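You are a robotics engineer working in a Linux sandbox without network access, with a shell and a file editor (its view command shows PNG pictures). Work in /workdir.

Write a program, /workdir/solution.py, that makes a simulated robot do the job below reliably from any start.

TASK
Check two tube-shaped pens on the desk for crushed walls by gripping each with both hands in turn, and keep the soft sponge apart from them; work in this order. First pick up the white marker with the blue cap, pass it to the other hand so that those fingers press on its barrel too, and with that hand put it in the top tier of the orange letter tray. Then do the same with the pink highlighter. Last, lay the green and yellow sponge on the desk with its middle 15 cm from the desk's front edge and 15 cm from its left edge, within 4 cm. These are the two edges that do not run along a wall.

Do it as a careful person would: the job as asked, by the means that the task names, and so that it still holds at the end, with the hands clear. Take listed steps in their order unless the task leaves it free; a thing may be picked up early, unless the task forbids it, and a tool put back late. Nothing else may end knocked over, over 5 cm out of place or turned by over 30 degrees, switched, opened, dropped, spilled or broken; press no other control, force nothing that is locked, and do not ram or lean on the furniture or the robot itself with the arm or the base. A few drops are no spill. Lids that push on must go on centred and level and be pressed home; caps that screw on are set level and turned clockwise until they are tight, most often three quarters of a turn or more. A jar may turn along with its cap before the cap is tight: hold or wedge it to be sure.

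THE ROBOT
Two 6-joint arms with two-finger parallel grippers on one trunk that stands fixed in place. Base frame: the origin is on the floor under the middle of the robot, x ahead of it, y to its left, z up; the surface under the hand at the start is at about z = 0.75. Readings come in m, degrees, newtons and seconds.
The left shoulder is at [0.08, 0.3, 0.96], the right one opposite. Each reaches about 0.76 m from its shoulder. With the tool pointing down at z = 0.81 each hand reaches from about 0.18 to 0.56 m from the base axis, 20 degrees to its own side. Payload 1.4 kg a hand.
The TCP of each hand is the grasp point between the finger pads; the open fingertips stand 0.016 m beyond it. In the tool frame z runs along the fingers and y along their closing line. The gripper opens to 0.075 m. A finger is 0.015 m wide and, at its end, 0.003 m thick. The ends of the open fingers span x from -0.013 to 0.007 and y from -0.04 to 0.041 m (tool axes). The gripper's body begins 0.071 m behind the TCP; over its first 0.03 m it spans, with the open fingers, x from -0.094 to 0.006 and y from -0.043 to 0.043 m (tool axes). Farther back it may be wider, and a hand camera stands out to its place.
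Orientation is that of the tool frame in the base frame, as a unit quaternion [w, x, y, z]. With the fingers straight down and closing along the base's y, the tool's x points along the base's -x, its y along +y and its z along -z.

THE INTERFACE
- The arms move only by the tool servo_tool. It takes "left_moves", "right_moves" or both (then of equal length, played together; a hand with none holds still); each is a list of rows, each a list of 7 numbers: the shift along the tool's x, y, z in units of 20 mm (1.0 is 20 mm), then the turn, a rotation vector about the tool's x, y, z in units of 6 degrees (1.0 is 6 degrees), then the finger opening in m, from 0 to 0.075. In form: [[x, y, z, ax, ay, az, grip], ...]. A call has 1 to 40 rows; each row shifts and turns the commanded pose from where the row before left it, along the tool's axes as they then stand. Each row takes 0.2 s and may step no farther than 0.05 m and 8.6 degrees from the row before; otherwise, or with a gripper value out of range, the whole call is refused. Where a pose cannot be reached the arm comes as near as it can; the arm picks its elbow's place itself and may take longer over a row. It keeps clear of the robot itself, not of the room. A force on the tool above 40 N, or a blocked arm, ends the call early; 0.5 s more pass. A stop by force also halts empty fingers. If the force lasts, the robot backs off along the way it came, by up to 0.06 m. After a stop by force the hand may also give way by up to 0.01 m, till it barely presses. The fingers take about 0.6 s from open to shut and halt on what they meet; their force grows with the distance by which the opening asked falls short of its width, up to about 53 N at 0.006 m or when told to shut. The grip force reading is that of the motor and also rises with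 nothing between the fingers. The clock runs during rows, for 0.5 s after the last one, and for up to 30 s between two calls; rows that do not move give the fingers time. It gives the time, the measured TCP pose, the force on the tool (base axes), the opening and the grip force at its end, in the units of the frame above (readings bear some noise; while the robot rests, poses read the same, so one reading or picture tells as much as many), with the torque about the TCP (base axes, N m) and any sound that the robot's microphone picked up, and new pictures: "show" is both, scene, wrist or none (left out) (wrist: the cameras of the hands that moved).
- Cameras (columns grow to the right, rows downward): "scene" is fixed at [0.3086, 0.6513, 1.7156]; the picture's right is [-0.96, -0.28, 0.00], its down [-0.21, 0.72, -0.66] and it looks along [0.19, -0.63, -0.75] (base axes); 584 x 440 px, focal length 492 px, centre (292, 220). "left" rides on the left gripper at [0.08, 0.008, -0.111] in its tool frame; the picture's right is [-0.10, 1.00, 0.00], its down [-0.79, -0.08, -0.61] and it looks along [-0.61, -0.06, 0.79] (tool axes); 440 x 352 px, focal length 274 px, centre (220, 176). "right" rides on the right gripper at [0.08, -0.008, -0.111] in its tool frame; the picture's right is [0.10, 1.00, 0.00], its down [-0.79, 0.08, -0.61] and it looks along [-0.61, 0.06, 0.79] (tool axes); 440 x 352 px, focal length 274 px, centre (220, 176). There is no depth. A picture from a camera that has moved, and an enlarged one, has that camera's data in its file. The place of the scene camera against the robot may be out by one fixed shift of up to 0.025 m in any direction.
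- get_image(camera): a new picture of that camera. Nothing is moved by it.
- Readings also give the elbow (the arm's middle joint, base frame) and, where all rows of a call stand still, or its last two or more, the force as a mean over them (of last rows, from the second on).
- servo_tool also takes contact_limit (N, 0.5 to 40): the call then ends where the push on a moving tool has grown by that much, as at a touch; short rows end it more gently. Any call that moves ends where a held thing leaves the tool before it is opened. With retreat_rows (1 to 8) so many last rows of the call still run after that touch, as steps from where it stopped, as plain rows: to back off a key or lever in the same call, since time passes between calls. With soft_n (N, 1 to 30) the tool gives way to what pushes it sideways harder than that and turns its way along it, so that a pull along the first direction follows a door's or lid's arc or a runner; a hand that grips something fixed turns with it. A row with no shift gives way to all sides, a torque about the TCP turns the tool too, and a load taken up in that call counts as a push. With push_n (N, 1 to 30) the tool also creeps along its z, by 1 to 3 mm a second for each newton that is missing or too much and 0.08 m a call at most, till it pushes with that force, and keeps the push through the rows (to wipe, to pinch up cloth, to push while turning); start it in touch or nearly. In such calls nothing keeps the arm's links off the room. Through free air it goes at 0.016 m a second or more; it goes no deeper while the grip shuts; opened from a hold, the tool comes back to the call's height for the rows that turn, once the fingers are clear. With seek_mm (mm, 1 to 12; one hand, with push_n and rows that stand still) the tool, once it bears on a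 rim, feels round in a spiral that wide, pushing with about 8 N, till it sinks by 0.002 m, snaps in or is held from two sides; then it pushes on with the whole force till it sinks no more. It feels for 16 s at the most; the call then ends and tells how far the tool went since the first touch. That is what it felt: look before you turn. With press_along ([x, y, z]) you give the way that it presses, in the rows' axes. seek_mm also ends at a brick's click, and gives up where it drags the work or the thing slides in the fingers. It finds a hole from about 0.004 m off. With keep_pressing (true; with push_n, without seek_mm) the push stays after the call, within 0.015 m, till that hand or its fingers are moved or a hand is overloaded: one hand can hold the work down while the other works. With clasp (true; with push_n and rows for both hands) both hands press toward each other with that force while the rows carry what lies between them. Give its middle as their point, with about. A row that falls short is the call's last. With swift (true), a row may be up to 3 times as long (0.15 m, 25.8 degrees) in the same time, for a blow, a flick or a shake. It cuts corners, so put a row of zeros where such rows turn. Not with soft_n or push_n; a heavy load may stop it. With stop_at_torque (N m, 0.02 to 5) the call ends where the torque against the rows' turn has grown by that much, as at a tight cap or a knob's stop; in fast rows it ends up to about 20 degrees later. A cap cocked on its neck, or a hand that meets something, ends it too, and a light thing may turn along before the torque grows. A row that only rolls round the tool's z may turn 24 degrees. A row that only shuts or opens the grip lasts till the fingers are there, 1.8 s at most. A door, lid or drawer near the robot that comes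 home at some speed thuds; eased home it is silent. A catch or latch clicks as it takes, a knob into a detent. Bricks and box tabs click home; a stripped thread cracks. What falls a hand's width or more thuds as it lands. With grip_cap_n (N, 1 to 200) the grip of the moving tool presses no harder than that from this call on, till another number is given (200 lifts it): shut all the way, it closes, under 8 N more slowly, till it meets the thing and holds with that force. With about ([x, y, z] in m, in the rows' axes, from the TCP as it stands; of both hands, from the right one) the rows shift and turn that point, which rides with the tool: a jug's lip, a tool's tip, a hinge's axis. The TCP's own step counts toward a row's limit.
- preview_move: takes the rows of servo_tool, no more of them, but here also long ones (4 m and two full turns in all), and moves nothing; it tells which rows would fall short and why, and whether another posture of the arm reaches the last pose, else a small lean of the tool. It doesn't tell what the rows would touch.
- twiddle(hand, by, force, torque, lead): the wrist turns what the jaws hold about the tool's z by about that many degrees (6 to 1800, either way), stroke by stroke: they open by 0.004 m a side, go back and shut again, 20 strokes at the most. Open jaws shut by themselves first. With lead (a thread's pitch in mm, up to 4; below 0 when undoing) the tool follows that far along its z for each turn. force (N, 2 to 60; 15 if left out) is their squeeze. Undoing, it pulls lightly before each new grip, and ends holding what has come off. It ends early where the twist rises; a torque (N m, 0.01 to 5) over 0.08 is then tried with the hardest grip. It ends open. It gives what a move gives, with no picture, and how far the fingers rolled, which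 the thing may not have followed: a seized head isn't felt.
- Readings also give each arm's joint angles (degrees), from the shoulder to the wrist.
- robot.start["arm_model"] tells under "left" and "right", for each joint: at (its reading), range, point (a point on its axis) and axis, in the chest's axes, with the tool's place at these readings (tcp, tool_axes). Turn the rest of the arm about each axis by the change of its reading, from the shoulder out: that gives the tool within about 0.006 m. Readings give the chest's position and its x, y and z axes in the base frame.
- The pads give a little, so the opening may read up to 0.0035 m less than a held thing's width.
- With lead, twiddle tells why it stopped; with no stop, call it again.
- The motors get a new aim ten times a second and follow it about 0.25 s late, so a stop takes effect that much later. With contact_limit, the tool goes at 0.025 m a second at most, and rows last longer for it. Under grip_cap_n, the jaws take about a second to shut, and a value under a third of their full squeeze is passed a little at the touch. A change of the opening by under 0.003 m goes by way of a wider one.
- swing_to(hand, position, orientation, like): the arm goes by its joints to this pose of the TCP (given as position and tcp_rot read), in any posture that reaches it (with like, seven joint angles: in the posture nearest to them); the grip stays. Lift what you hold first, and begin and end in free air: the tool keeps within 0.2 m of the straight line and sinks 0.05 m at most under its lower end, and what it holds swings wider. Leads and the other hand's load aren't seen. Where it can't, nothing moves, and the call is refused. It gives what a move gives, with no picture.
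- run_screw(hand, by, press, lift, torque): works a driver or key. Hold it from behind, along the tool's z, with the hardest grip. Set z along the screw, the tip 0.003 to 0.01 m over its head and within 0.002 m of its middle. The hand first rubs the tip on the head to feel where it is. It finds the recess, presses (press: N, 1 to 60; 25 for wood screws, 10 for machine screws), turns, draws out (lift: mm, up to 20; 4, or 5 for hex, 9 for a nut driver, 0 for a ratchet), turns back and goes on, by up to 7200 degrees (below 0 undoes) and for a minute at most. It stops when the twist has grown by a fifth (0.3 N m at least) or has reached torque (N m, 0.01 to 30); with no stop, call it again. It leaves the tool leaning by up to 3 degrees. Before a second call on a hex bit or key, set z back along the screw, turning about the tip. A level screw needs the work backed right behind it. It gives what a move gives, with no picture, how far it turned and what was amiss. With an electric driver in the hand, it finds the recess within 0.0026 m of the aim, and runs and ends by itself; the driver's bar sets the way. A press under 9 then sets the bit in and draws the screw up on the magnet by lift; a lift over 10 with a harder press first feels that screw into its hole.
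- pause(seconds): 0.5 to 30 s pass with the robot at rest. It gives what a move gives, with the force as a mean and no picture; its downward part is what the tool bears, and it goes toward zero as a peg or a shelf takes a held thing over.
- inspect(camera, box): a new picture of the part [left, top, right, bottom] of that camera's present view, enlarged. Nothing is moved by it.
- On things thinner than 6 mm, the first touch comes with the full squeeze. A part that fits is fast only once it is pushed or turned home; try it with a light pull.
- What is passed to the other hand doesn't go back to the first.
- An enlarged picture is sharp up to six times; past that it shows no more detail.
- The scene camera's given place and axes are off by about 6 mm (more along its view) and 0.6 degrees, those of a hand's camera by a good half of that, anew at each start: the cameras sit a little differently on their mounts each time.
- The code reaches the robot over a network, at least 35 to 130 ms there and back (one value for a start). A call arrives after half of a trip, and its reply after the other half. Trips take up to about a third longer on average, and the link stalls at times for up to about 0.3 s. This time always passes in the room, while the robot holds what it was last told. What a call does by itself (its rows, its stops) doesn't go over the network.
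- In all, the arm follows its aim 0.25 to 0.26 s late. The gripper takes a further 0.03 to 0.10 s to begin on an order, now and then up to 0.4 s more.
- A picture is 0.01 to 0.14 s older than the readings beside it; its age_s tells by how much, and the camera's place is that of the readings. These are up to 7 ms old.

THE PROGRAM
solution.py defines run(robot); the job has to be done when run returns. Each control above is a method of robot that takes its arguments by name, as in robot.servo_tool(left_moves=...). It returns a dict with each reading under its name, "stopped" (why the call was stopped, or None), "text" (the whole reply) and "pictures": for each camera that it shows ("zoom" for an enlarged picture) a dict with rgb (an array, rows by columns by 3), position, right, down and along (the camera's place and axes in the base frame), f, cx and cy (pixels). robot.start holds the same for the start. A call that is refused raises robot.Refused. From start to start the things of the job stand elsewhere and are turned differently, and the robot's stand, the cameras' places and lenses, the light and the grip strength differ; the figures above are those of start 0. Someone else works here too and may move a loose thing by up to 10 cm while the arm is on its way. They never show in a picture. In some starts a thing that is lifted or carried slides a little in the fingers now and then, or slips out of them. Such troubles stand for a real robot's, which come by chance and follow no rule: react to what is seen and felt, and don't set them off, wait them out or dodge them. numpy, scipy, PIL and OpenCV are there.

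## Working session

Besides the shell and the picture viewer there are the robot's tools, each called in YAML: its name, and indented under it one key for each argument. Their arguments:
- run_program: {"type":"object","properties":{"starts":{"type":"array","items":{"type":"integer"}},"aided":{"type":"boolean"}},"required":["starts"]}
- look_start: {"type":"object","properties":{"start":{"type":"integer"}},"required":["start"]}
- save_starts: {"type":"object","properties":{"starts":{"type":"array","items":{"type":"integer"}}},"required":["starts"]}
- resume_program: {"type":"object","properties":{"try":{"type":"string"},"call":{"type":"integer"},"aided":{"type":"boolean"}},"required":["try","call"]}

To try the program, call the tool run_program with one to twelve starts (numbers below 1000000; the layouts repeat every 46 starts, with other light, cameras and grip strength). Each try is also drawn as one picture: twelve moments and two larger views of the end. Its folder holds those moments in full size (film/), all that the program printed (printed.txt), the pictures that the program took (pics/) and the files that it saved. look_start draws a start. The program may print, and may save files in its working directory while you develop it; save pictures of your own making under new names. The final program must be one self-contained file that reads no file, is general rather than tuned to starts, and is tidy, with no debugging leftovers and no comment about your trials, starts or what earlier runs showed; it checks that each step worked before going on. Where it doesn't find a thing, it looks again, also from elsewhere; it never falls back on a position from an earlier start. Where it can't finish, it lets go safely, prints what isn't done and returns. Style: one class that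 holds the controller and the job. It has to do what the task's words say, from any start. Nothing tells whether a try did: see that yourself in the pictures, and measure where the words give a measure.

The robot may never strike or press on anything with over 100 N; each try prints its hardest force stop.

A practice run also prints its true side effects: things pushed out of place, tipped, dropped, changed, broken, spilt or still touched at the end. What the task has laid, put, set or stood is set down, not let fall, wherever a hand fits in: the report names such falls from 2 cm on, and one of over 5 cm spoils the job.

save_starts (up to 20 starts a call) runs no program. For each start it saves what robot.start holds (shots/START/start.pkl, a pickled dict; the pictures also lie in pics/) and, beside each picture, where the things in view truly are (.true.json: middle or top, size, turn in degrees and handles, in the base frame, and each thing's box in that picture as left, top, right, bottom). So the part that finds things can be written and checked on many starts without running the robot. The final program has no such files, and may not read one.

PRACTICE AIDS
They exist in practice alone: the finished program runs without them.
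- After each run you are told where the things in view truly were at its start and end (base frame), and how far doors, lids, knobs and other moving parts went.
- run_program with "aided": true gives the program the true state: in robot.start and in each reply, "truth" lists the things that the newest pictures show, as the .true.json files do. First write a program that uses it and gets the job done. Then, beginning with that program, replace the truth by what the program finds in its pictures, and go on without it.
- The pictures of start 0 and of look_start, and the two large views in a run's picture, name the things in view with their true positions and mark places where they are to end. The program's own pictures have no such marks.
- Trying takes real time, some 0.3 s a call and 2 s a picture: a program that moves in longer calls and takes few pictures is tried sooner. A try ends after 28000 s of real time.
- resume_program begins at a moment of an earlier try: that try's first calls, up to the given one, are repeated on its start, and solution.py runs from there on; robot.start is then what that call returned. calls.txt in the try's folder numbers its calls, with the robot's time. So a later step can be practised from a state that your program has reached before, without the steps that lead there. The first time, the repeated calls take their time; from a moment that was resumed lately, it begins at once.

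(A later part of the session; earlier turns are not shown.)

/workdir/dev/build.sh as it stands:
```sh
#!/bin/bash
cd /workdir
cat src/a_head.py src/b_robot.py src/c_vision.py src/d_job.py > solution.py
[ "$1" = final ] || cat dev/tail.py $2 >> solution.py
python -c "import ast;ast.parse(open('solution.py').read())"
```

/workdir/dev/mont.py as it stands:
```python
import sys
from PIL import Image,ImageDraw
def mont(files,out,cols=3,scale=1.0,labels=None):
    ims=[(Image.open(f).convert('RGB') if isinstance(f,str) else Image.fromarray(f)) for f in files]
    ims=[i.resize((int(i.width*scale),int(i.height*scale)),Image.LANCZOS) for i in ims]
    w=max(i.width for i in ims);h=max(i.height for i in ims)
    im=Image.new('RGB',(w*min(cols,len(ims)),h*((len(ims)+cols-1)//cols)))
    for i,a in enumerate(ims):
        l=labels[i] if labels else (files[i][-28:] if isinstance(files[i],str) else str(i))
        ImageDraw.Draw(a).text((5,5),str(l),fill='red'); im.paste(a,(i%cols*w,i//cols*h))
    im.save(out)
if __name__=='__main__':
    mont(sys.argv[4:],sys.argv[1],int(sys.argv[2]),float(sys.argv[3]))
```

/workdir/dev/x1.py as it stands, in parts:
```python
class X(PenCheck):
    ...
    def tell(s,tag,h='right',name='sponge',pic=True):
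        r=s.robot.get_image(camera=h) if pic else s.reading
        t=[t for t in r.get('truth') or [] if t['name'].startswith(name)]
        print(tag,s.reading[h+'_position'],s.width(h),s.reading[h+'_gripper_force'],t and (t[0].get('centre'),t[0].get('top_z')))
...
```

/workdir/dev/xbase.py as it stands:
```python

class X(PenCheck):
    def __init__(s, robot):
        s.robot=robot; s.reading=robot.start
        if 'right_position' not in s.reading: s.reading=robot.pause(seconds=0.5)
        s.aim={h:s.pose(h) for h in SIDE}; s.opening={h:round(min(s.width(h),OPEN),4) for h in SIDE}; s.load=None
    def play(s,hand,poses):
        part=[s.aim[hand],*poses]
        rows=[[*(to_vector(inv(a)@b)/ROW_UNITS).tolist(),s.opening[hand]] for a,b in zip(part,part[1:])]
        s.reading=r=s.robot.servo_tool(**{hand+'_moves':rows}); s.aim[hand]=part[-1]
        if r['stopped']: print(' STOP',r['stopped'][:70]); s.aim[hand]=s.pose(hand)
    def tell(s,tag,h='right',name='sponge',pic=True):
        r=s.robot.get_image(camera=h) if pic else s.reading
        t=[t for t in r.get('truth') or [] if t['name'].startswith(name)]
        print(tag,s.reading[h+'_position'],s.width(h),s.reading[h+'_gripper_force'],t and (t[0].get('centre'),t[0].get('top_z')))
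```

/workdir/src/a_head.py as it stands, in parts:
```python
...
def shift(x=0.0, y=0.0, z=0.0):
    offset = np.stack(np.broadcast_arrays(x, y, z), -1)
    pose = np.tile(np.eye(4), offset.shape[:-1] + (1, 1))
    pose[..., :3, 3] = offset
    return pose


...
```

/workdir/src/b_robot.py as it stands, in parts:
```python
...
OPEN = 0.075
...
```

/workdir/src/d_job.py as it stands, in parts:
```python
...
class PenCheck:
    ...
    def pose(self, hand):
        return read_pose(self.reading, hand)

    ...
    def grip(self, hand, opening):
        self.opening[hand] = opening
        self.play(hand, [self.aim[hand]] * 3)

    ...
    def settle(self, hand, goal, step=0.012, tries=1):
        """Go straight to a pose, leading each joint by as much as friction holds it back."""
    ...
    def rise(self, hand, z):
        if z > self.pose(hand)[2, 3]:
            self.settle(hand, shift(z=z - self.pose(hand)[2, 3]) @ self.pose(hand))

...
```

resume_program:
  try: "017_start18"
  call: 114
  aided: true

```text
start 18: the program ran to its end; ended at 359 s after 68 calls; force stops 0; side effects: none; picture: runs/021_start18/film.png
truly, at the start (base frame, m): marker pen middle [0.547, -0.233, 0.759], turned 139.0 degrees; third letter tray top [0.77, 0.101, 0.934], turned -46.0 degrees; highlighter middle [0.429, -0.311, 0.758], turned -140.0 degrees; sponge middle [0.438, -0.1, 0.766]; desk top top [0.894, -0.377, 0.75], turned -45.0 degrees; eraser middle [0.381, -0.496, 0.756], turned -45.0 degrees; lower front tray link middle [0.634, -0.032, 0.825], turned to 0.0 degrees (shut 0.0, open 39.0); upper front tray link middle [0.687, 0.02, 0.914], turned to 0.0 degrees (shut 0.0, open 39.0); second tray tier middle [0.733, 0.065, 0.856],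 turned to 0.0 degrees (shut 0.0, open 39.0); three-tier letter tray middle [0.663, -0.003, 0.784], turned -46.0 degrees; lower rear tray link middle [0.756, 0.088, 0.825], turned to 0.0 degrees (shut 0.0, open 39.0); third tray tier middle [0.786, 0.117, 0.945], turned to 0.0 degrees (shut 0.0, open 39.0); upper rear tray link middle [0.809, 0.14, 0.914], turned to 0.0 degrees (shut 0.0, open 39.0); voucher file cover middle [0.818, -0.353, 0.752], turned to -0.0 degrees (shut 101.0, open 0.0)
truly, at the end (base frame, m): marker pen middle [0.732, 0.026, 0.942], turned 13.0 degrees; third letter tray top [0.77, 0.101, 0.934], turned -46.0 degrees; highlighter middle [0.716, 0.069, 0.942], turned 15.0 degrees; sponge middle [0.445, -0.086, 0.768]; desk top top [0.894, -0.377, 0.75], turned -45.0 degrees; lower front tray link middle [0.634, -0.032, 0.825], turned to 0.0 degrees (shut 0.0, open 39.0); three-tier letter tray middle [0.663, -0.003, 0.784], turned -46.0 degrees; upper front tray link middle [0.687, 0.02, 0.914], turned to 0.0 degrees (shut 0.0, open 39.0); second tray tier middle [0.733, 0.065, 0.856], turned to 0.0 degrees (shut 0.0, open 39.0); lower rear tray link middle [0.756, 0.088, 0.825], turned to 0.0 degrees (shut 0.0, open 39.0); eraser middle [0.381, -0.496, 0.756], turned -45.0 degrees; third tray tier middle [0.786, 0.117, 0.945], turned to 0.0 degrees (shut 0.0, open 39.0); upper rear tray link middle [0.809, 0.14, 0.914], turned to 0.0 degrees (shut 0.0, open 39.0)
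truly, parts that move: lower front tray link turns from 0 (shut) to 39 (open) degrees: 0 at the start, 0 to 0 on the way, 0 at the end; upper front tray link turns from 0 (shut) to 39 (open) degrees: 0 at the start, 0 to 0 on the way, 0 at the end; second tray tier turns from 0 (shut) to 39 (open) degrees: 0 at the start, 0 to 0 on the way, 0 at the end; lower rear tray link turns from 0 (shut) to 39 (open) degrees: 0 at the start, 0 to 0 on the way, 0 at the end; third tray tier turns from 0 (shut) to 39 (open) degrees: 0 at the start, 0 to 0 on the way, 0 at the end; upper rear tray link turns from 0 (shut) to 39 (open) degrees: 0 at the start, 0 to 0 on the way, 0 at the end; voucher file cover turns from 101 (shut) to 0 (open) degrees: -0 at the start, -0 to -0 on the way, -0 at the end; bill file cover turns from 101 (shut) to 0 (open) degrees: -0 at the start, -0 to -0 on the way, -0 at the end
stopped in row 3 (right hand): the held thing left the tool; the commanded pose is now the measured one 0.0563
 STOP stopped in row 2 (right hand): the held thing left the tool; the comma
grip [0.431, -0.0979, 0.7691] 0.0563 3.7 ([0.438, -0.1, 0.766], 0.782)
 STOP stopped in row 2 (right hand): the held thing left the tool; the comma
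up [0.4312, -0.0981, 0.7691] 0.0563 3.8 ([0.438, -0.1, 0.766], 0.782)
down [0.4342, -0.0949, 0.7663] 0.0538 5.5 ([0.441, -0.097, 0.766], 0.782)
 STOP stopped in row 3 (right hand): the held thing left the tool; the comma
grip 0.053 [0.4338, -0.0941, 0.7678] 0.0538 5.6 ([0.441, -0.096, 0.766], 0.783)
up [0.4306, -0.0955, 0.808] 0.0747 0.1 ([0.444, -0.092, 0.773], 0.796)
 STOP stopped in row 3 (right hand): the held thing left the tool; the comma
grip 0.053 [0.4377, -0.0919, 0.7723] 0.0566 3.5 ([0.446, -0.096, 0.766], 0.782)
 STOP stopped in row 2 (right hand): the held thing left the tool; the comma
 STOP stopped in row 2 (right hand): the held thing left the tool; the comma
up [0.4341, -0.0947, 0.812] 0.0746 0.1 ([0.446, -0.096, 0.766], 0.782)
grip 0.053 [0.4403, -0.0913, 0.7783] 0.0534 4.2 ([0.449, -0.094, 0.766], 0.782)
up [0.4331, -0.0945, 0.8136] 0.075 0.1 ([0.449, -0.09, 0.777], 0.804)
 STOP stopped in row 2 (right hand): the held thing left the tool; the comma
grip 0.05 [0.4402, -0.0908, 0.778] 0.0533 7.7 ([0.451, -0.095, 0.767], 0.784)
 STOP stopped in row 5 (right hand): the held thing left the tool; the comma
 STOP stopped in row 1 (right hand): the held thing left the tool; the comma
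up [0.4352, -0.0943, 0.824] 0.075 0.0 ([0.451, -0.083, 0.769], 0.789)
grip 0.047 [0.4398, -0.0918, 0.7906] 0.0502 1.3 ([0.447, -0.088, 0.766], 0.782)
up [0.4338, -0.0943, 0.8251] 0.075 0.0 ([0.441, -0.088, 0.766], 0.782)
 STOP stopped in row 3 (right hand): the held thing left the tool; the comma
grip 0.044 [0.4403, -0.0913, 0.7886] 0.0477 3.5 ([0.442, -0.086, 0.766], 0.783)
 STOP stopped in row 2 (right hand): the held thing left the tool; the comma
 STOP stopped in row 2 (right hand): the held thing left the tool; the comma
up [0.4378, -0.093, 0.832] 0.0747 0.1 ([0.442, -0.087, 0.766], 0.782)
grip 0.04 [0.4392, -0.0926, 0.7936] 0.0398 1.6 ([0.445, -0.082, 0.766], 0.782)
up [0.4369, -0.094, 0.83] 0.0747 0.0 ([0.446, -0.079, 0.792], 0.821)
grip 0.035 [0.4436, -0.0896, 0.7964] 0.0352 2.7 ([0.448, -0.085, 0.768], 0.787)
up [0.4373, -0.093, 0.8318] 0.075 0.1 ([0.445, -0.086, 0.768], 0.787)
```

```bash
cd /workdir && python dev/mont.py v/c.png 3 1.2 $(ls runs/021_start18/pics/*.png | sed -n '2p;4p;5p;7p;8p;9p')
```

```text
(no output)
```

View /workdir/v/c.png

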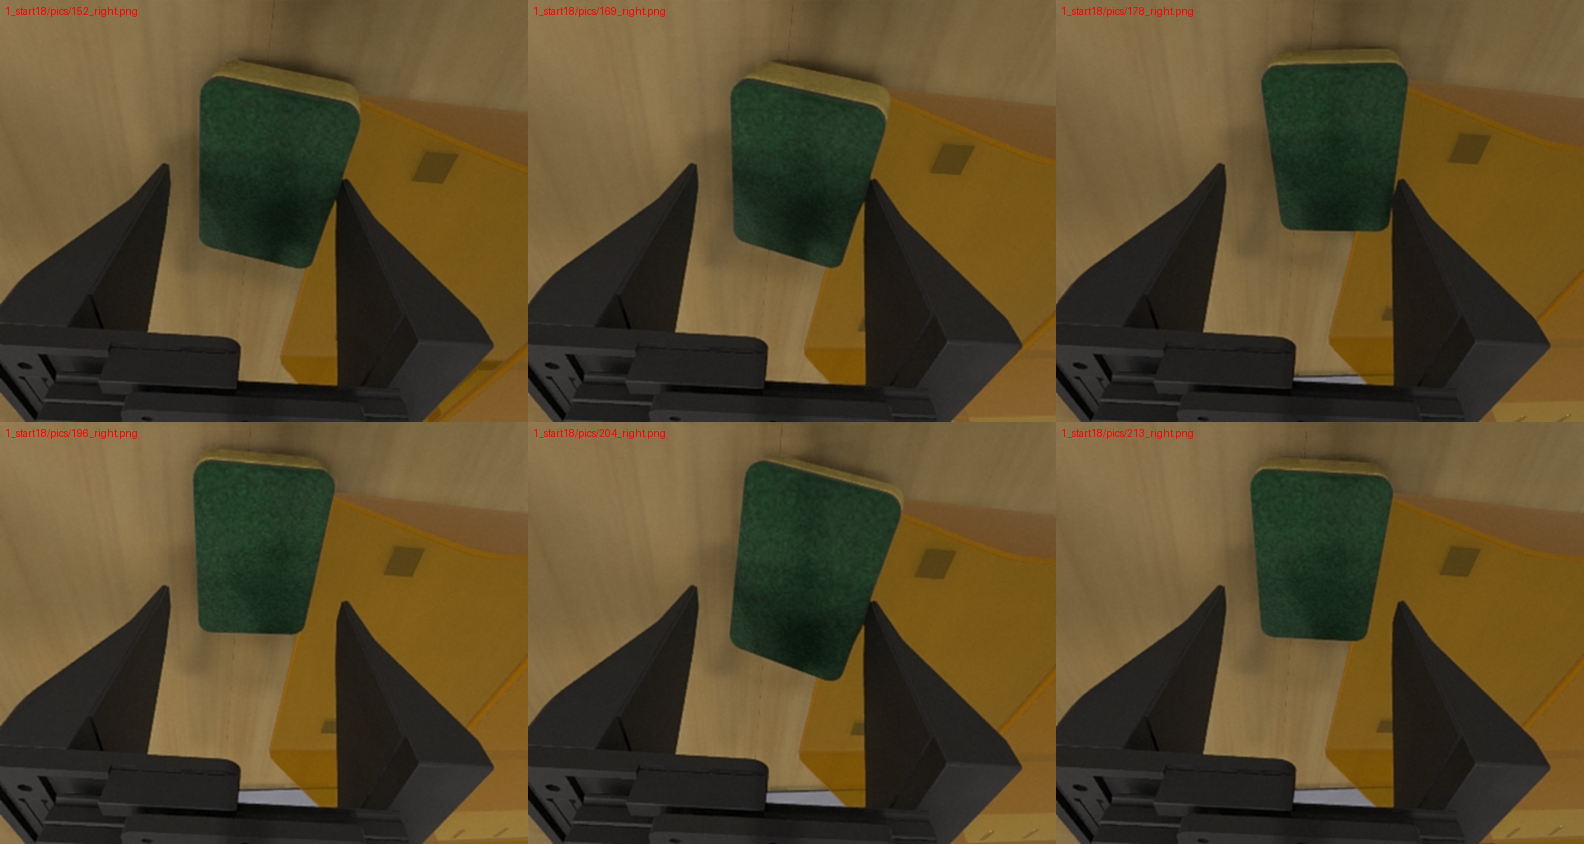

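```bash
cd /workdir && cat dev/xbase.py > dev/x1.py; cat >> dev/x1.py <<'E'
def _run(robot):
    s=X(robot); h='right'; G=s.pose(h); c0=np.array([.438,-.1,0])
    def sp(): return np.array([t for t in s.reading['truth'] if t['name']=='sponge'][0]['centre'])
    s.grip(h,OPEN); s.rise(h,.82); s.tell('up0',pic=False)
    for cap in(5,5,5,4,4,3,3,7):
        g=shift(*(sp()-c0)[:2])@G
        s.settle(h,shift(z=.035)@g,tries=3); s.settle(h,g,.004)
        s.opening[h]=0.0; s.reading=r=robot.servo_tool(right_moves=[[0]*7]*3,grip_cap_n=cap); s.tell('cap %s %s'%(cap,r['stopped']),pic=False)
        s.rise(h,.81); s.tell(' lifted',pic=False); s.settle(h,shift(-.005,-.005)@G,.004)
        s.grip(h,OPEN); s.tell(' open',pic=False); s.rise(h,.82); s.tell(' up',pic=False)
E
dev/build.sh dev dev/x1.py
```

```text
(no output)
```

resume_program:
  try: "017_start18"
  call: 114
  aided: true

```text
start 18: the program ran to its end; ended at 384 s after 66 calls; force stops 0; side effects: none; picture: runs/022_start18/film.png
truly, at the start (base frame, m): marker pen middle [0.547, -0.233, 0.759], turned 139.0 degrees; third letter tray top [0.77, 0.101, 0.934], turned -46.0 degrees; highlighter middle [0.429, -0.311, 0.758], turned -140.0 degrees; sponge middle [0.438, -0.1, 0.766]; desk top top [0.894, -0.377, 0.75], turned -45.0 degrees; eraser middle [0.381, -0.496, 0.756], turned -45.0 degrees; lower front tray link middle [0.634, -0.032, 0.825], turned to 0.0 degrees (shut 0.0, open 39.0); upper front tray link middle [0.687, 0.02, 0.914], turned to 0.0 degrees (shut 0.0, open 39.0); second tray tier middle [0.733, 0.065, 0.856], turned to 0.0 degrees (shut 0.0, open 39.0); three-tier letter tray middle [0.663, -0.003, 0.784], turned -46.0 degrees; lower rear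 tray link middle [0.756, 0.088, 0.825], turned to 0.0 degrees (shut 0.0, open 39.0); third tray tier middle [0.786, 0.117, 0.945], turned to 0.0 degrees (shut 0.0, open 39.0); upper rear tray link middle [0.809, 0.14, 0.914], turned to 0.0 degrees (shut 0.0, open 39.0); voucher file cover middle [0.818, -0.353, 0.752], turned to -0.0 degrees (shut 101.0, open 0.0)
truly, at the end (base frame, m): marker pen middle [0.732, 0.026, 0.942], turned 13.0 degrees; third letter tray top [0.77, 0.101, 0.934], turned -46.0 degrees; highlighter middle [0.716, 0.069, 0.942], turned 15.0 degrees; sponge middle [0.433, -0.107, 0.766]; desk top top [0.894, -0.377, 0.75], turned -45.0 degrees; lower front tray link middle [0.634, -0.032, 0.825], turned to 0.0 degrees (shut 0.0, open 39.0); three-tier letter tray middle [0.663, -0.003, 0.784], turned -46.0 degrees; upper front tray link middle [0.687, 0.02, 0.914], turned to 0.0 degrees (shut 0.0, open 39.0); second tray tier middle [0.733, 0.065, 0.856], turned to 0.0 degrees (shut 0.0, open 39.0); lower rear tray link middle [0.756, 0.088, 0.825], turned to 0.0 degrees (shut 0.0, open 39.0); eraser middle [0.381, -0.496, 0.756], turned -45.0 degrees; third tray tier middle [0.786, 0.117, 0.945], turned to 0.0 degrees (shut 0.0, open 39.0)
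truly, parts that move: lower front tray link turns from 0 (shut) to 39 (open) degrees: 0 at the start, 0 to 0 on the way, 0 at the end; upper front tray link turns from 0 (shut) to 39 (open) degrees: 0 at the start, 0 to 0 on the way, 0 at the end; second tray tier turns from 0 (shut) to 39 (open) degrees: 0 at the start, 0 to 0 on the way, 0 at the end; lower rear tray link turns from 0 (shut) to 39 (open) degrees: 0 at the start, 0 to 0 on the way, 0 at the end; third tray tier turns from 0 (shut) to 39 (open) degrees: 0 at the start, 0 to 0 on the way, 0 at the end; upper rear tray link turns from 0 (shut) to 39 (open) degrees: 0 at the start, 0 to 0 on the way, 0 at the end; voucher file cover turns from 101 (shut) to 0 (open) degrees: -0 at the start, -0 to -0 on the way, -0 at the end
up0 [0.4299, -0.0984, 0.8179] 0.0746 0.0 ([0.437, -0.1, 0.766], 0.782)
cap 5 None [0.4286, -0.0965, 0.7669] 0.0582 3.7 ([0.437, -0.1, 0.766], 0.782)
 lifted [0.4273, -0.0977, 0.8089] 0.0582 3.6 ([0.435, -0.101, 0.807], 0.823)
 open [0.4246, -0.1012, 0.7673] 0.075 0.0 ([0.432, -0.104, 0.766], 0.782)
 up [0.4221, -0.1026, 0.8199] 0.075 0.1 ([0.432, -0.104, 0.766], 0.782)
cap 5 None [0.4228, -0.1015, 0.7671] 0.0578 4.3 ([0.431, -0.105, 0.766], 0.782)
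 lifted [0.422, -0.102, 0.8097] 0.0578 3.5 ([0.429, -0.105, 0.808], 0.824)
 open [0.4232, -0.1021, 0.7687] 0.0747 0.1 ([0.43, -0.104, 0.766], 0.782)
 up [0.4227, -0.1024, 0.8197] 0.0747 0.0 ([0.43, -0.104, 0.766], 0.782)
cap 5 None [0.4204, -0.1041, 0.7668] 0.0562 4.3 ([0.428, -0.107, 0.766], 0.782)
 lifted [0.4188, -0.1049, 0.8093] 0.0562 4.3 ([0.426, -0.108, 0.808], 0.824)
 open [0.4228, -0.1025, 0.7673] 0.075 0.1 ([0.431, -0.105, 0.766], 0.782)
 up [0.4205, -0.1049, 0.8188] 0.075 0.0 ([0.431, -0.105, 0.766], 0.782)
cap 4 None [0.4216, -0.102, 0.767] 0.0584 3.2 ([0.429, -0.106, 0.766], 0.782)
 lifted [0.4215, -0.1035, 0.8101] 0.0584 3.5 ([0.428, -0.106, 0.808], 0.824)
 open [0.4257, -0.101, 0.7675] 0.0749 0.0 ([0.432, -0.106, 0.766], 0.782)
 up [0.424, -0.103, 0.8191] 0.075 0.1 ([0.432, -0.106, 0.766], 0.782)
cap 4 None [0.4232, -0.1029, 0.7681] 0.0584 3.6 ([0.431, -0.106, 0.766], 0.782)
 lifted [0.4221, -0.1035, 0.8095] 0.0584 2.6 ([0.43, -0.107, 0.806], 0.822)
 open [0.424, -0.1037, 0.7669] 0.075 0.1 ([0.433, -0.107, 0.766], 0.782)
 up [0.4223, -0.1051, 0.8191] 0.075 0.2 ([0.433, -0.107, 0.766], 0.782)
cap 3 None [0.4247, -0.105, 0.7669] 0.0606 2.0 ([0.432, -0.107, 0.766], 0.782)
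 lifted [0.4223, -0.1063, 0.811] 0.0606 2.5 ([0.429, -0.109, 0.809], 0.825)
 open [0.4229, -0.1017, 0.7685] 0.0747 0.0 ([0.432, -0.106, 0.766], 0.782)
 up [0.4214, -0.1027, 0.818] 0.0747 0.1 ([0.432, -0.106, 0.766], 0.782)
cap 3 None [0.4218, -0.1028, 0.7668] 0.0595 2.9 ([0.431, -0.107, 0.766], 0.782)
 lifted [0.421, -0.1039, 0.81] 0.0595 2.5 ([0.429, -0.108, 0.808], 0.824)
 open [0.4234, -0.1029, 0.7683] 0.0746 0.1 ([0.433, -0.107, 0.766], 0.782)
 up [0.4232, -0.1036, 0.8195] 0.0746 0.0 ([0.433, -0.107, 0.766], 0.782)
cap 7 None [0.4234, -0.1028, 0.7701] 0.0554 4.6 ([0.433, -0.107, 0.766], 0.782)
 lifted [0.4215, -0.1032, 0.8086] 0.0552 4.1 ([0.431, -0.108, 0.803], 0.82)
 open [0.4245, -0.1025, 0.7689] 0.075 0.1 ([0.433, -0.107, 0.766], 0.782)
 up [0.4229, -0.1037, 0.82] 0.075 0.0 ([0.433, -0.107, 0.766], 0.782)
```

```bash
cd /workdir && cat src/a_head.py src/b_robot.py
```

```text
"""Pass two pens from hand to hand into a letter tray's top tier, then lay a sponge aside.

Lengths are in metres and angles in degrees. A pose is a 4 x 4 matrix, in the base
frame unless it is named otherwise; the geometry helpers also take stacks of poses.
"""
import re
from contextlib import suppress
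from functools import cache
from types import SimpleNamespace

import cv2
import numpy as np
from numpy.linalg import inv, norm
from scipy.spatial import KDTree
from scipy.spatial.distance import cdist
from scipy.spatial.transform import Rotation


# ---------------------------------------------------------------- geometry

def shift(x=0.0, y=0.0, z=0.0):
    offset = np.stack(np.broadcast_arrays(x, y, z), -1)
    pose = np.tile(np.eye(4), offset.shape[:-1] + (1, 1))
    pose[..., :3, 3] = offset
    return pose


def turn(axis, angle):
    i, j = {"x": (1, 2), "y": (2, 0), "z": (0, 1)}[axis]
    angle = np.radians(angle)
    pose = np.tile(np.eye(4), np.shape(angle) + (1, 1))
    pose[..., i, i] = pose[..., j, j] = np.cos(angle)
    pose[..., j, i], pose[..., i, j] = np.sin(angle), -np.sin(angle)
    return pose


def from_vector(vector):
    """The pose given by a shift and a rotation vector."""
    pose = shift(*vector[:3])
    pose[:3, :3] = cv2.Rodrigues(np.radians(vector[3:]))[0]
    return pose


def to_vector(pose):
    return np.r_[pose[:3, 3], Rotation.from_matrix(pose[:3, :3]).as_rotvec(degrees=True)]


def near(pose, other, distance, angle=360):
    miss = to_vector(inv(pose) @ other)
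    return norm(miss[:3]) < distance and norm(miss[3:]) < angle


def between(poses, step):
    """Poses that lead straight from each of these to the next, a step or 8 degrees at a time."""
    path = []
    for start, end in zip(poses, poses[1:]):
        way = to_vector(inv(start) @ end)
        count = int(max(norm(way[:3]) / step, norm(way[3:]) / 8)) + 1
        path += [start @ from_vector(way * (k + 1) / count) for k in range(count)]
    return path


def origin(pose):
    return pose[..., :3, 3]


def heading(pose):
    return np.degrees(np.arctan2(pose[..., 1, 0], pose[..., 0, 0]))


def levelled(pose):
    return shift(*origin(pose)) @ turn("z", heading(pose))


def carry(pose, points):
    """Points given in a frame, expressed in that frame's parent."""
    return points @ np.swapaxes(pose[..., :3, :3], -1, -2) + pose[..., None, :3, 3]


def grid(*axes):
    """Every combination of the given values, one flat array for each axis."""
    return [a.ravel() for a in np.meshgrid(*axes, indexing="ij")]


def ramp(value, zero, one):
    return np.clip((value - zero) / (one - zero), 0, 1)


def box_distance(points, half):
    beyond = np.abs(points) - half
    return norm(np.maximum(beyond, 0), axis=-1) + np.minimum(beyond.max(-1), 0)


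def tube(*rings):
    """Corner points of a round body along x, from (x, radius) pairs."""
    around = np.linspace(0, 2 * np.pi, 24, endpoint=False)
    return np.array([[x, r * np.cos(a), r * np.sin(a)] for x, r in rings for a in around])


def slab(half_x, half_y, bottom, top, radius):
    """Corner points of a level block with rounded upright edges."""
    around = np.radians(np.arange(7.5, 360, 15))
    rim = np.c_[np.cos(around), np.sin(around)]
    rim = np.sign(rim) * [half_x - radius, half_y - radius] + radius * rim
    return np.array([[x, y, z] for x, y in rim for z in (bottom, top)])


# -------------------------------------------------------------- the things

DESK_Z = 0.75
SPONGE_FROM_EDGES = 0.15

# The tray's frame: the middle of the top tier's floor, x from the open front to the back.
TIER_HALF = np.array([0.178, 0.127])
TIER_WALL = 0.063
TIER_RAMP = 0.05
TIER_STEP = np.array([0.075, 0.0, 0.089])
TIER = np.array([[x, y, z] for y in (-TIER_HALF[1], TIER_HALF[1]) for x, z in (
    (-TIER_HALF[0], -0.003), (-TIER_HALF[0], 0.005), (TIER_RAMP - TIER_HALF[0], TIER_WALL),
    (TIER_HALF[0], TIER_WALL), (TIER_HALF[0], -0.003))])

# Each thing is a set of convex, coloured parts and is told by its key colour. "rest" is the
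# height of its frame over what it lies on. A pen's x runs from its tail to its cap, and
# "holds" are two places on its barrel that leave room for both hands.
THINGS = {
    "marker": SimpleNamespace(
        key="blue", rest=0.009, half=(0.0675, 0.009, 0.009), holds=(-0.041, 0.003), parts=[
            (tube((-0.0675, 0.0083), (-0.0585, 0.0083)), "blue"),
            (tube((-0.0585, 0.0086), (0.0222, 0.0086)), "white"),
            (tube((0.0222, 0.0088), (0.059, 0.0085), (0.065, 0.0065), (0.0675, 0.003)), "blue")]),
    "highlighter": SimpleNamespace(
        key="pink", rest=0.0083, half=(0.061, 0.0085, 0.0085), holds=(-0.038, 0.003), parts=[
            (tube((-0.061, 0.008), (-0.052, 0.008)), "white"),
            (tube((-0.052, 0.008), (0.017, 0.008)), "pink"),
            (tube((0.017, 0.0083), (0.0198, 0.0083)), "white"),
            (tube((0.0198, 0.0084), (0.057, 0.0084), (0.061, 0.006)), "pink")]),
    "sponge": SimpleNamespace(
        key="green", rest=0.016, half=(0.045, 0.03, 0.016), parts=[
            (slab(0.045, 0.03, -0.016, 0.008, 0.008), "yellow"),
            (slab(0.045, 0.03, 0.008, 0.016, 0.008), "green")]),
    "tray": SimpleNamespace(
        key="orange", rest=0.184, parts=[(TIER - k * TIER_STEP, "orange") for k in range(3)]),
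}
PENS = ("marker", "highlighter")


def boxes(name, pose):
    """A thing as boxes to keep clear of: (pose, half size, whether things are laid on it)."""
    if name == "desk":
        return [(pose @ shift(z=-1), (9, 9, 1), True)]
    if name != "tray":
        return [(pose, THINGS[name].half, False)]
    (x, y), z = TIER_HALF, TIER_WALL / 2
    slope = turn("y", -np.degrees(np.arctan2(TIER_WALL, TIER_RAMP)))
    parts = [(shift(z=-0.002), (x, y, 0.002), True), (shift(x, 0, z), (0.002, y, z), False)]
    for side in (0.002 - y, y - 0.002):
        parts += [(shift(TIER_RAMP / 2, side, z), (x - TIER_RAMP / 2, 0.003, z), False),
                  (shift(TIER_RAMP / 2 - x, side, z) @ slope, (0.04, 0.003, 0.004), False)]
    return [(pose @ shift(*-tier * TIER_STEP) @ part, half, bears)
            for tier in range(3) for part, half, bears in parts]


def filling(name):
    """Rows of x, y, z and radius of spheres that fill a pen or the sponge."""
    x, y, radius = THINGS[name].half
    return np.array([[u, v, 0, radius] for u in np.linspace(radius - x, x - radius, 9)
                     for v in {radius - y, y - radius}])

# --------------------------------------------------------------- the robot

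SIDE = {"left": 1, "right": -1}
OPEN = 0.075
ROW_UNITS = np.repeat([0.02, 6], 3)
DOWN = np.diag([-1.0, 1.0, -1.0, 1.0])
WRIST = np.array([-0.0436, 0.0, -0.1665])
UPPER_ARM, FOREARM, WRIST_LINK, SHOULDER_OFFSET = 0.264, 0.2523, 0.074, 0.02
# Joints: swing, shoulder, elbow, wrist pitch, wrist yaw, roll. A nearly straight arm sways,
# so the elbow is kept bent.
LEAST_BEND = 23
JOINT_LOW = np.array([-140, -85, 26, -74, -88, -118])
JOINT_HIGH = np.array([140, 118, 160, 101, 88, 118])
JOINT_LAG = np.array([0.2, 0.75, 0.42, 0.38, 0.28, 0.32])
# A finger's sections: z, where it begins in x (it ends at FINGER_FRONT), its thickness.
FINGER = ((0.016, -0.005, 0.003), (0.006, -0.013, 0.005), (-0.006, -0.022, 0.008),
          (-0.018, -0.033, 0.013), (-0.031, -0.044, 0.02), (-0.042, -0.059, 0.027),
          (-0.05, -0.093, 0.027), (-0.062, -0.093, 0.027))
FINGER_FRONT = 0.007
TRUNK = [(shift(0, 0, 0.79), (0.165, 0.44, 0.07), False),
         (shift(0, 0, 1.3), (0.05, 0.05, 0.45), False)]


def read_pose(reading, hand):
    w, x, y, z = reading[hand + "_tcp_rot"]
    pose = shift(*reading[hand + "_position"])
    pose[:3, :3] = Rotation.from_quat([x, y, z, w]).as_matrix()
    return pose


def arm_base(hand):
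    return np.array([0.06, 0.3 * SIDE[hand], 0.96])


def joints_for(hand, pose):
    """The joint angles that give a tool pose; out of reach, those that come nearest."""
    x, y, z = np.moveaxis(carry(pose, WRIST[None])[..., 0, :] - arm_base(hand), -1, 0)
    swing = np.degrees(np.arctan2(y, x))
    local = turn("z", -swing) @ pose
    lean = np.pi - np.arctan2(local[..., 0, 2], -local[..., 2, 2])
    local = turn("y", -np.degrees(lean)) @ local
    yaw = np.arctan2(-local[..., 1, 2], local[..., 2, 2])
    roll = np.arctan2(-local[..., 0, 1], local[..., 0, 0])
    out = np.hypot(x, y) - SHOULDER_OFFSET - WRIST_LINK * np.sin(lean)
    up = z - WRIST_LINK * np.cos(lean)
    elbow = np.arccos(np.clip((out ** 2 + up ** 2 - UPPER_ARM ** 2 - FOREARM ** 2)
                              / (2 * UPPER_ARM * FOREARM), -1, np.cos(np.radians(LEAST_BEND))))
    shoulder = np.arctan2(out, up) - np.arctan2(FOREARM * np.sin(elbow),
                                                UPPER_ARM + FOREARM * np.cos(elbow))
    angles = np.degrees([shoulder, elbow, lean - shoulder - elbow, yaw, roll])
    return np.stack([swing, *angles], -1)


def link_poses(hand, joints):
    """The frames of upper arm, forearm, wrist link and tool."""
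    q = np.moveaxis(np.asarray(joints, float), -1, 0)
    upper = shift(*arm_base(hand)) @ turn("z", q[0]) @ shift(SHOULDER_OFFSET) @ turn("y", q[1])
    fore = upper @ shift(z=UPPER_ARM) @ turn("y", q[2])
    wrist = fore @ shift(z=FOREARM) @ turn("y", q[3])
    tool = wrist @ shift(z=WRIST_LINK) @ turn("x", q[4]) @ turn("z", q[5]) @ shift(*-WRIST)
    return upper, fore, wrist, tool


def pose_for(hand, joints):
    return link_poses(hand, joints)[-1]


def joint_room(hand, pose):
    """How many degrees the joint nearest to an end of its range has left."""
    joints = joints_for(hand, pose)
    return np.minimum(joints - JOINT_LOW, JOINT_HIGH - joints).min(-1)


def hand_spheres(hand, width):
    """Rows of x, y, z and radius that cover fingers, gripper and camera, in the tool's frame."""
    rows = []
    for z, back, thick in FINGER:
        radius = min(thick / 2, 0.006)
        count = int((FINGER_FRONT - back) / 0.014) + 2
        for x in np.linspace(back + radius, FINGER_FRONT - radius, count):
            rows += [[x, side * (width / 2 + y), z - radius, radius]
                     for side in (-1, 1) for y in {radius, thick - radius}]
    rows += [[x, y, -0.073, 0.012] for x in np.linspace(-0.083, -0.005, 5)
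             for y in np.linspace(-0.032, 0.032, 4)]
    rows += [[WRIST[0], 0, z, 0.031] for z in np.arange(-0.1, -0.19, -0.02)]
    rows += [[x, 0.008 * SIDE[hand], -0.12, 0.008] for x in np.arange(-0.01, 0.075, 0.013)]
    return np.array(rows + [[0.088, 0.008 * SIDE[hand], -0.12, 0.018]])


def arm_spheres(hand, pose, width):
    """Centres and radii of spheres that cover a whole arm with its tool at a pose."""
    upper, fore, wrist, _ = link_poses(hand, joints_for(hand, pose))
    groups = [
        (pose, hand_spheres(hand, width)),
        (wrist, np.array([[0, 0, 0, 0.046], [-0.03, 0, 0.035, 0.036],
                          [-0.06, 0, WRIST_LINK, 0.042]])),
        (fore, np.array([[-0.015, 0, z, 0.045] for z in np.linspace(0.02, 0.21, 6)])),
        (upper, np.array([[0, 0, z, 0.04] for z in np.linspace(0, UPPER_ARM, 7)]))]
    return (np.concatenate([carry(frame, rows[:, :3]) for frame, rows in groups], -2),
            np.concatenate([rows[:, 3] for _, rows in groups]))


def grasp(pitch, depth):
    """The tool's pose on a thing that lies along x, with the fingertips a depth under its axis.

    With a pitch, the fingers point ahead along x and the camera comes down behind them.
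    """
    angle = np.radians(pitch)
    past = (depth - 0.009 * np.sin(angle)) / np.cos(angle)
    return turn("y", -pitch) @ DOWN @ shift(0.002, 0, past - FINGER[0][0])


def grasps(name, use):
    """Grips on a lying thing, in its own frame: the tool's pose open and shut, and a cost.

    To "give" a pen, the hand leaves its tail free. To "put" it in the tray, the fingers point
    along it. To "move" a thing, any grip will do, even a skew one that shutting squares up.
    """
    thing = THINGS[name]
    skew = lean = 0.0
    if use == "give":
        flip, pitch = np.transpose([(0, 0), (0, 8), (0, 15), (180, 15), (180, 22), (180, 30),
                                    (180, 38), (180, 45)])
        along, cost = thing.holds[1], 3e-4 * np.abs(pitch - flip / 6)
    elif use == "put":
        flip, pitch = grid([0, 180], [40, 46])
        along, cost = np.where(flip, *thing.holds[::-1]), 5e-5 * flip - 3e-3 * pitch
    else:
        span, skew, lean = (0.045, 25, 12) if name in PENS else (0.015, 6, 6)
        along, flip, pitch, skew, lean = grid(np.linspace(-span, span, 5), [0, 180],
                                              range(0, 46, 9), [-skew, 0, skew], [-lean, 0, lean])
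        cost = 0.01 * np.abs(along) / span + 2e-4 * pitch + 0.015 * (skew != 0) + 0.02 * (lean != 0)
    place, tool = shift(along) @ turn("z", flip), grasp(pitch, min(thing.rest - 0.001, 0.011))
    return place @ turn("z", skew) @ turn("x", lean) @ tool, place @ tool, cost


def parked(hand, swing):
    """The tool's pose with the arm folded up and swung out to its side."""
    return pose_for(hand, [swing * SIDE[hand], -34, 100, 69, 0, 0])


def retreats(hand, pose):
    """A tool pose, and the reachable ones that lie back along the tool, inward and above it."""
    inward = np.r_[(arm_base(hand) - origin(pose))[:2], 0]
    back, nearer, up = grid([0, 0.06], [0, 0.08, 0.18], [0, 0.05, 0.1, 0.17, 0.25])
    poses = shift(*np.outer(inward / norm(inward), nearer)) @ shift(z=up) @ pose @ shift(z=-back)
    return poses[(joint_room(hand, poses) > 0) | (back + nearer + up == 0)]
```

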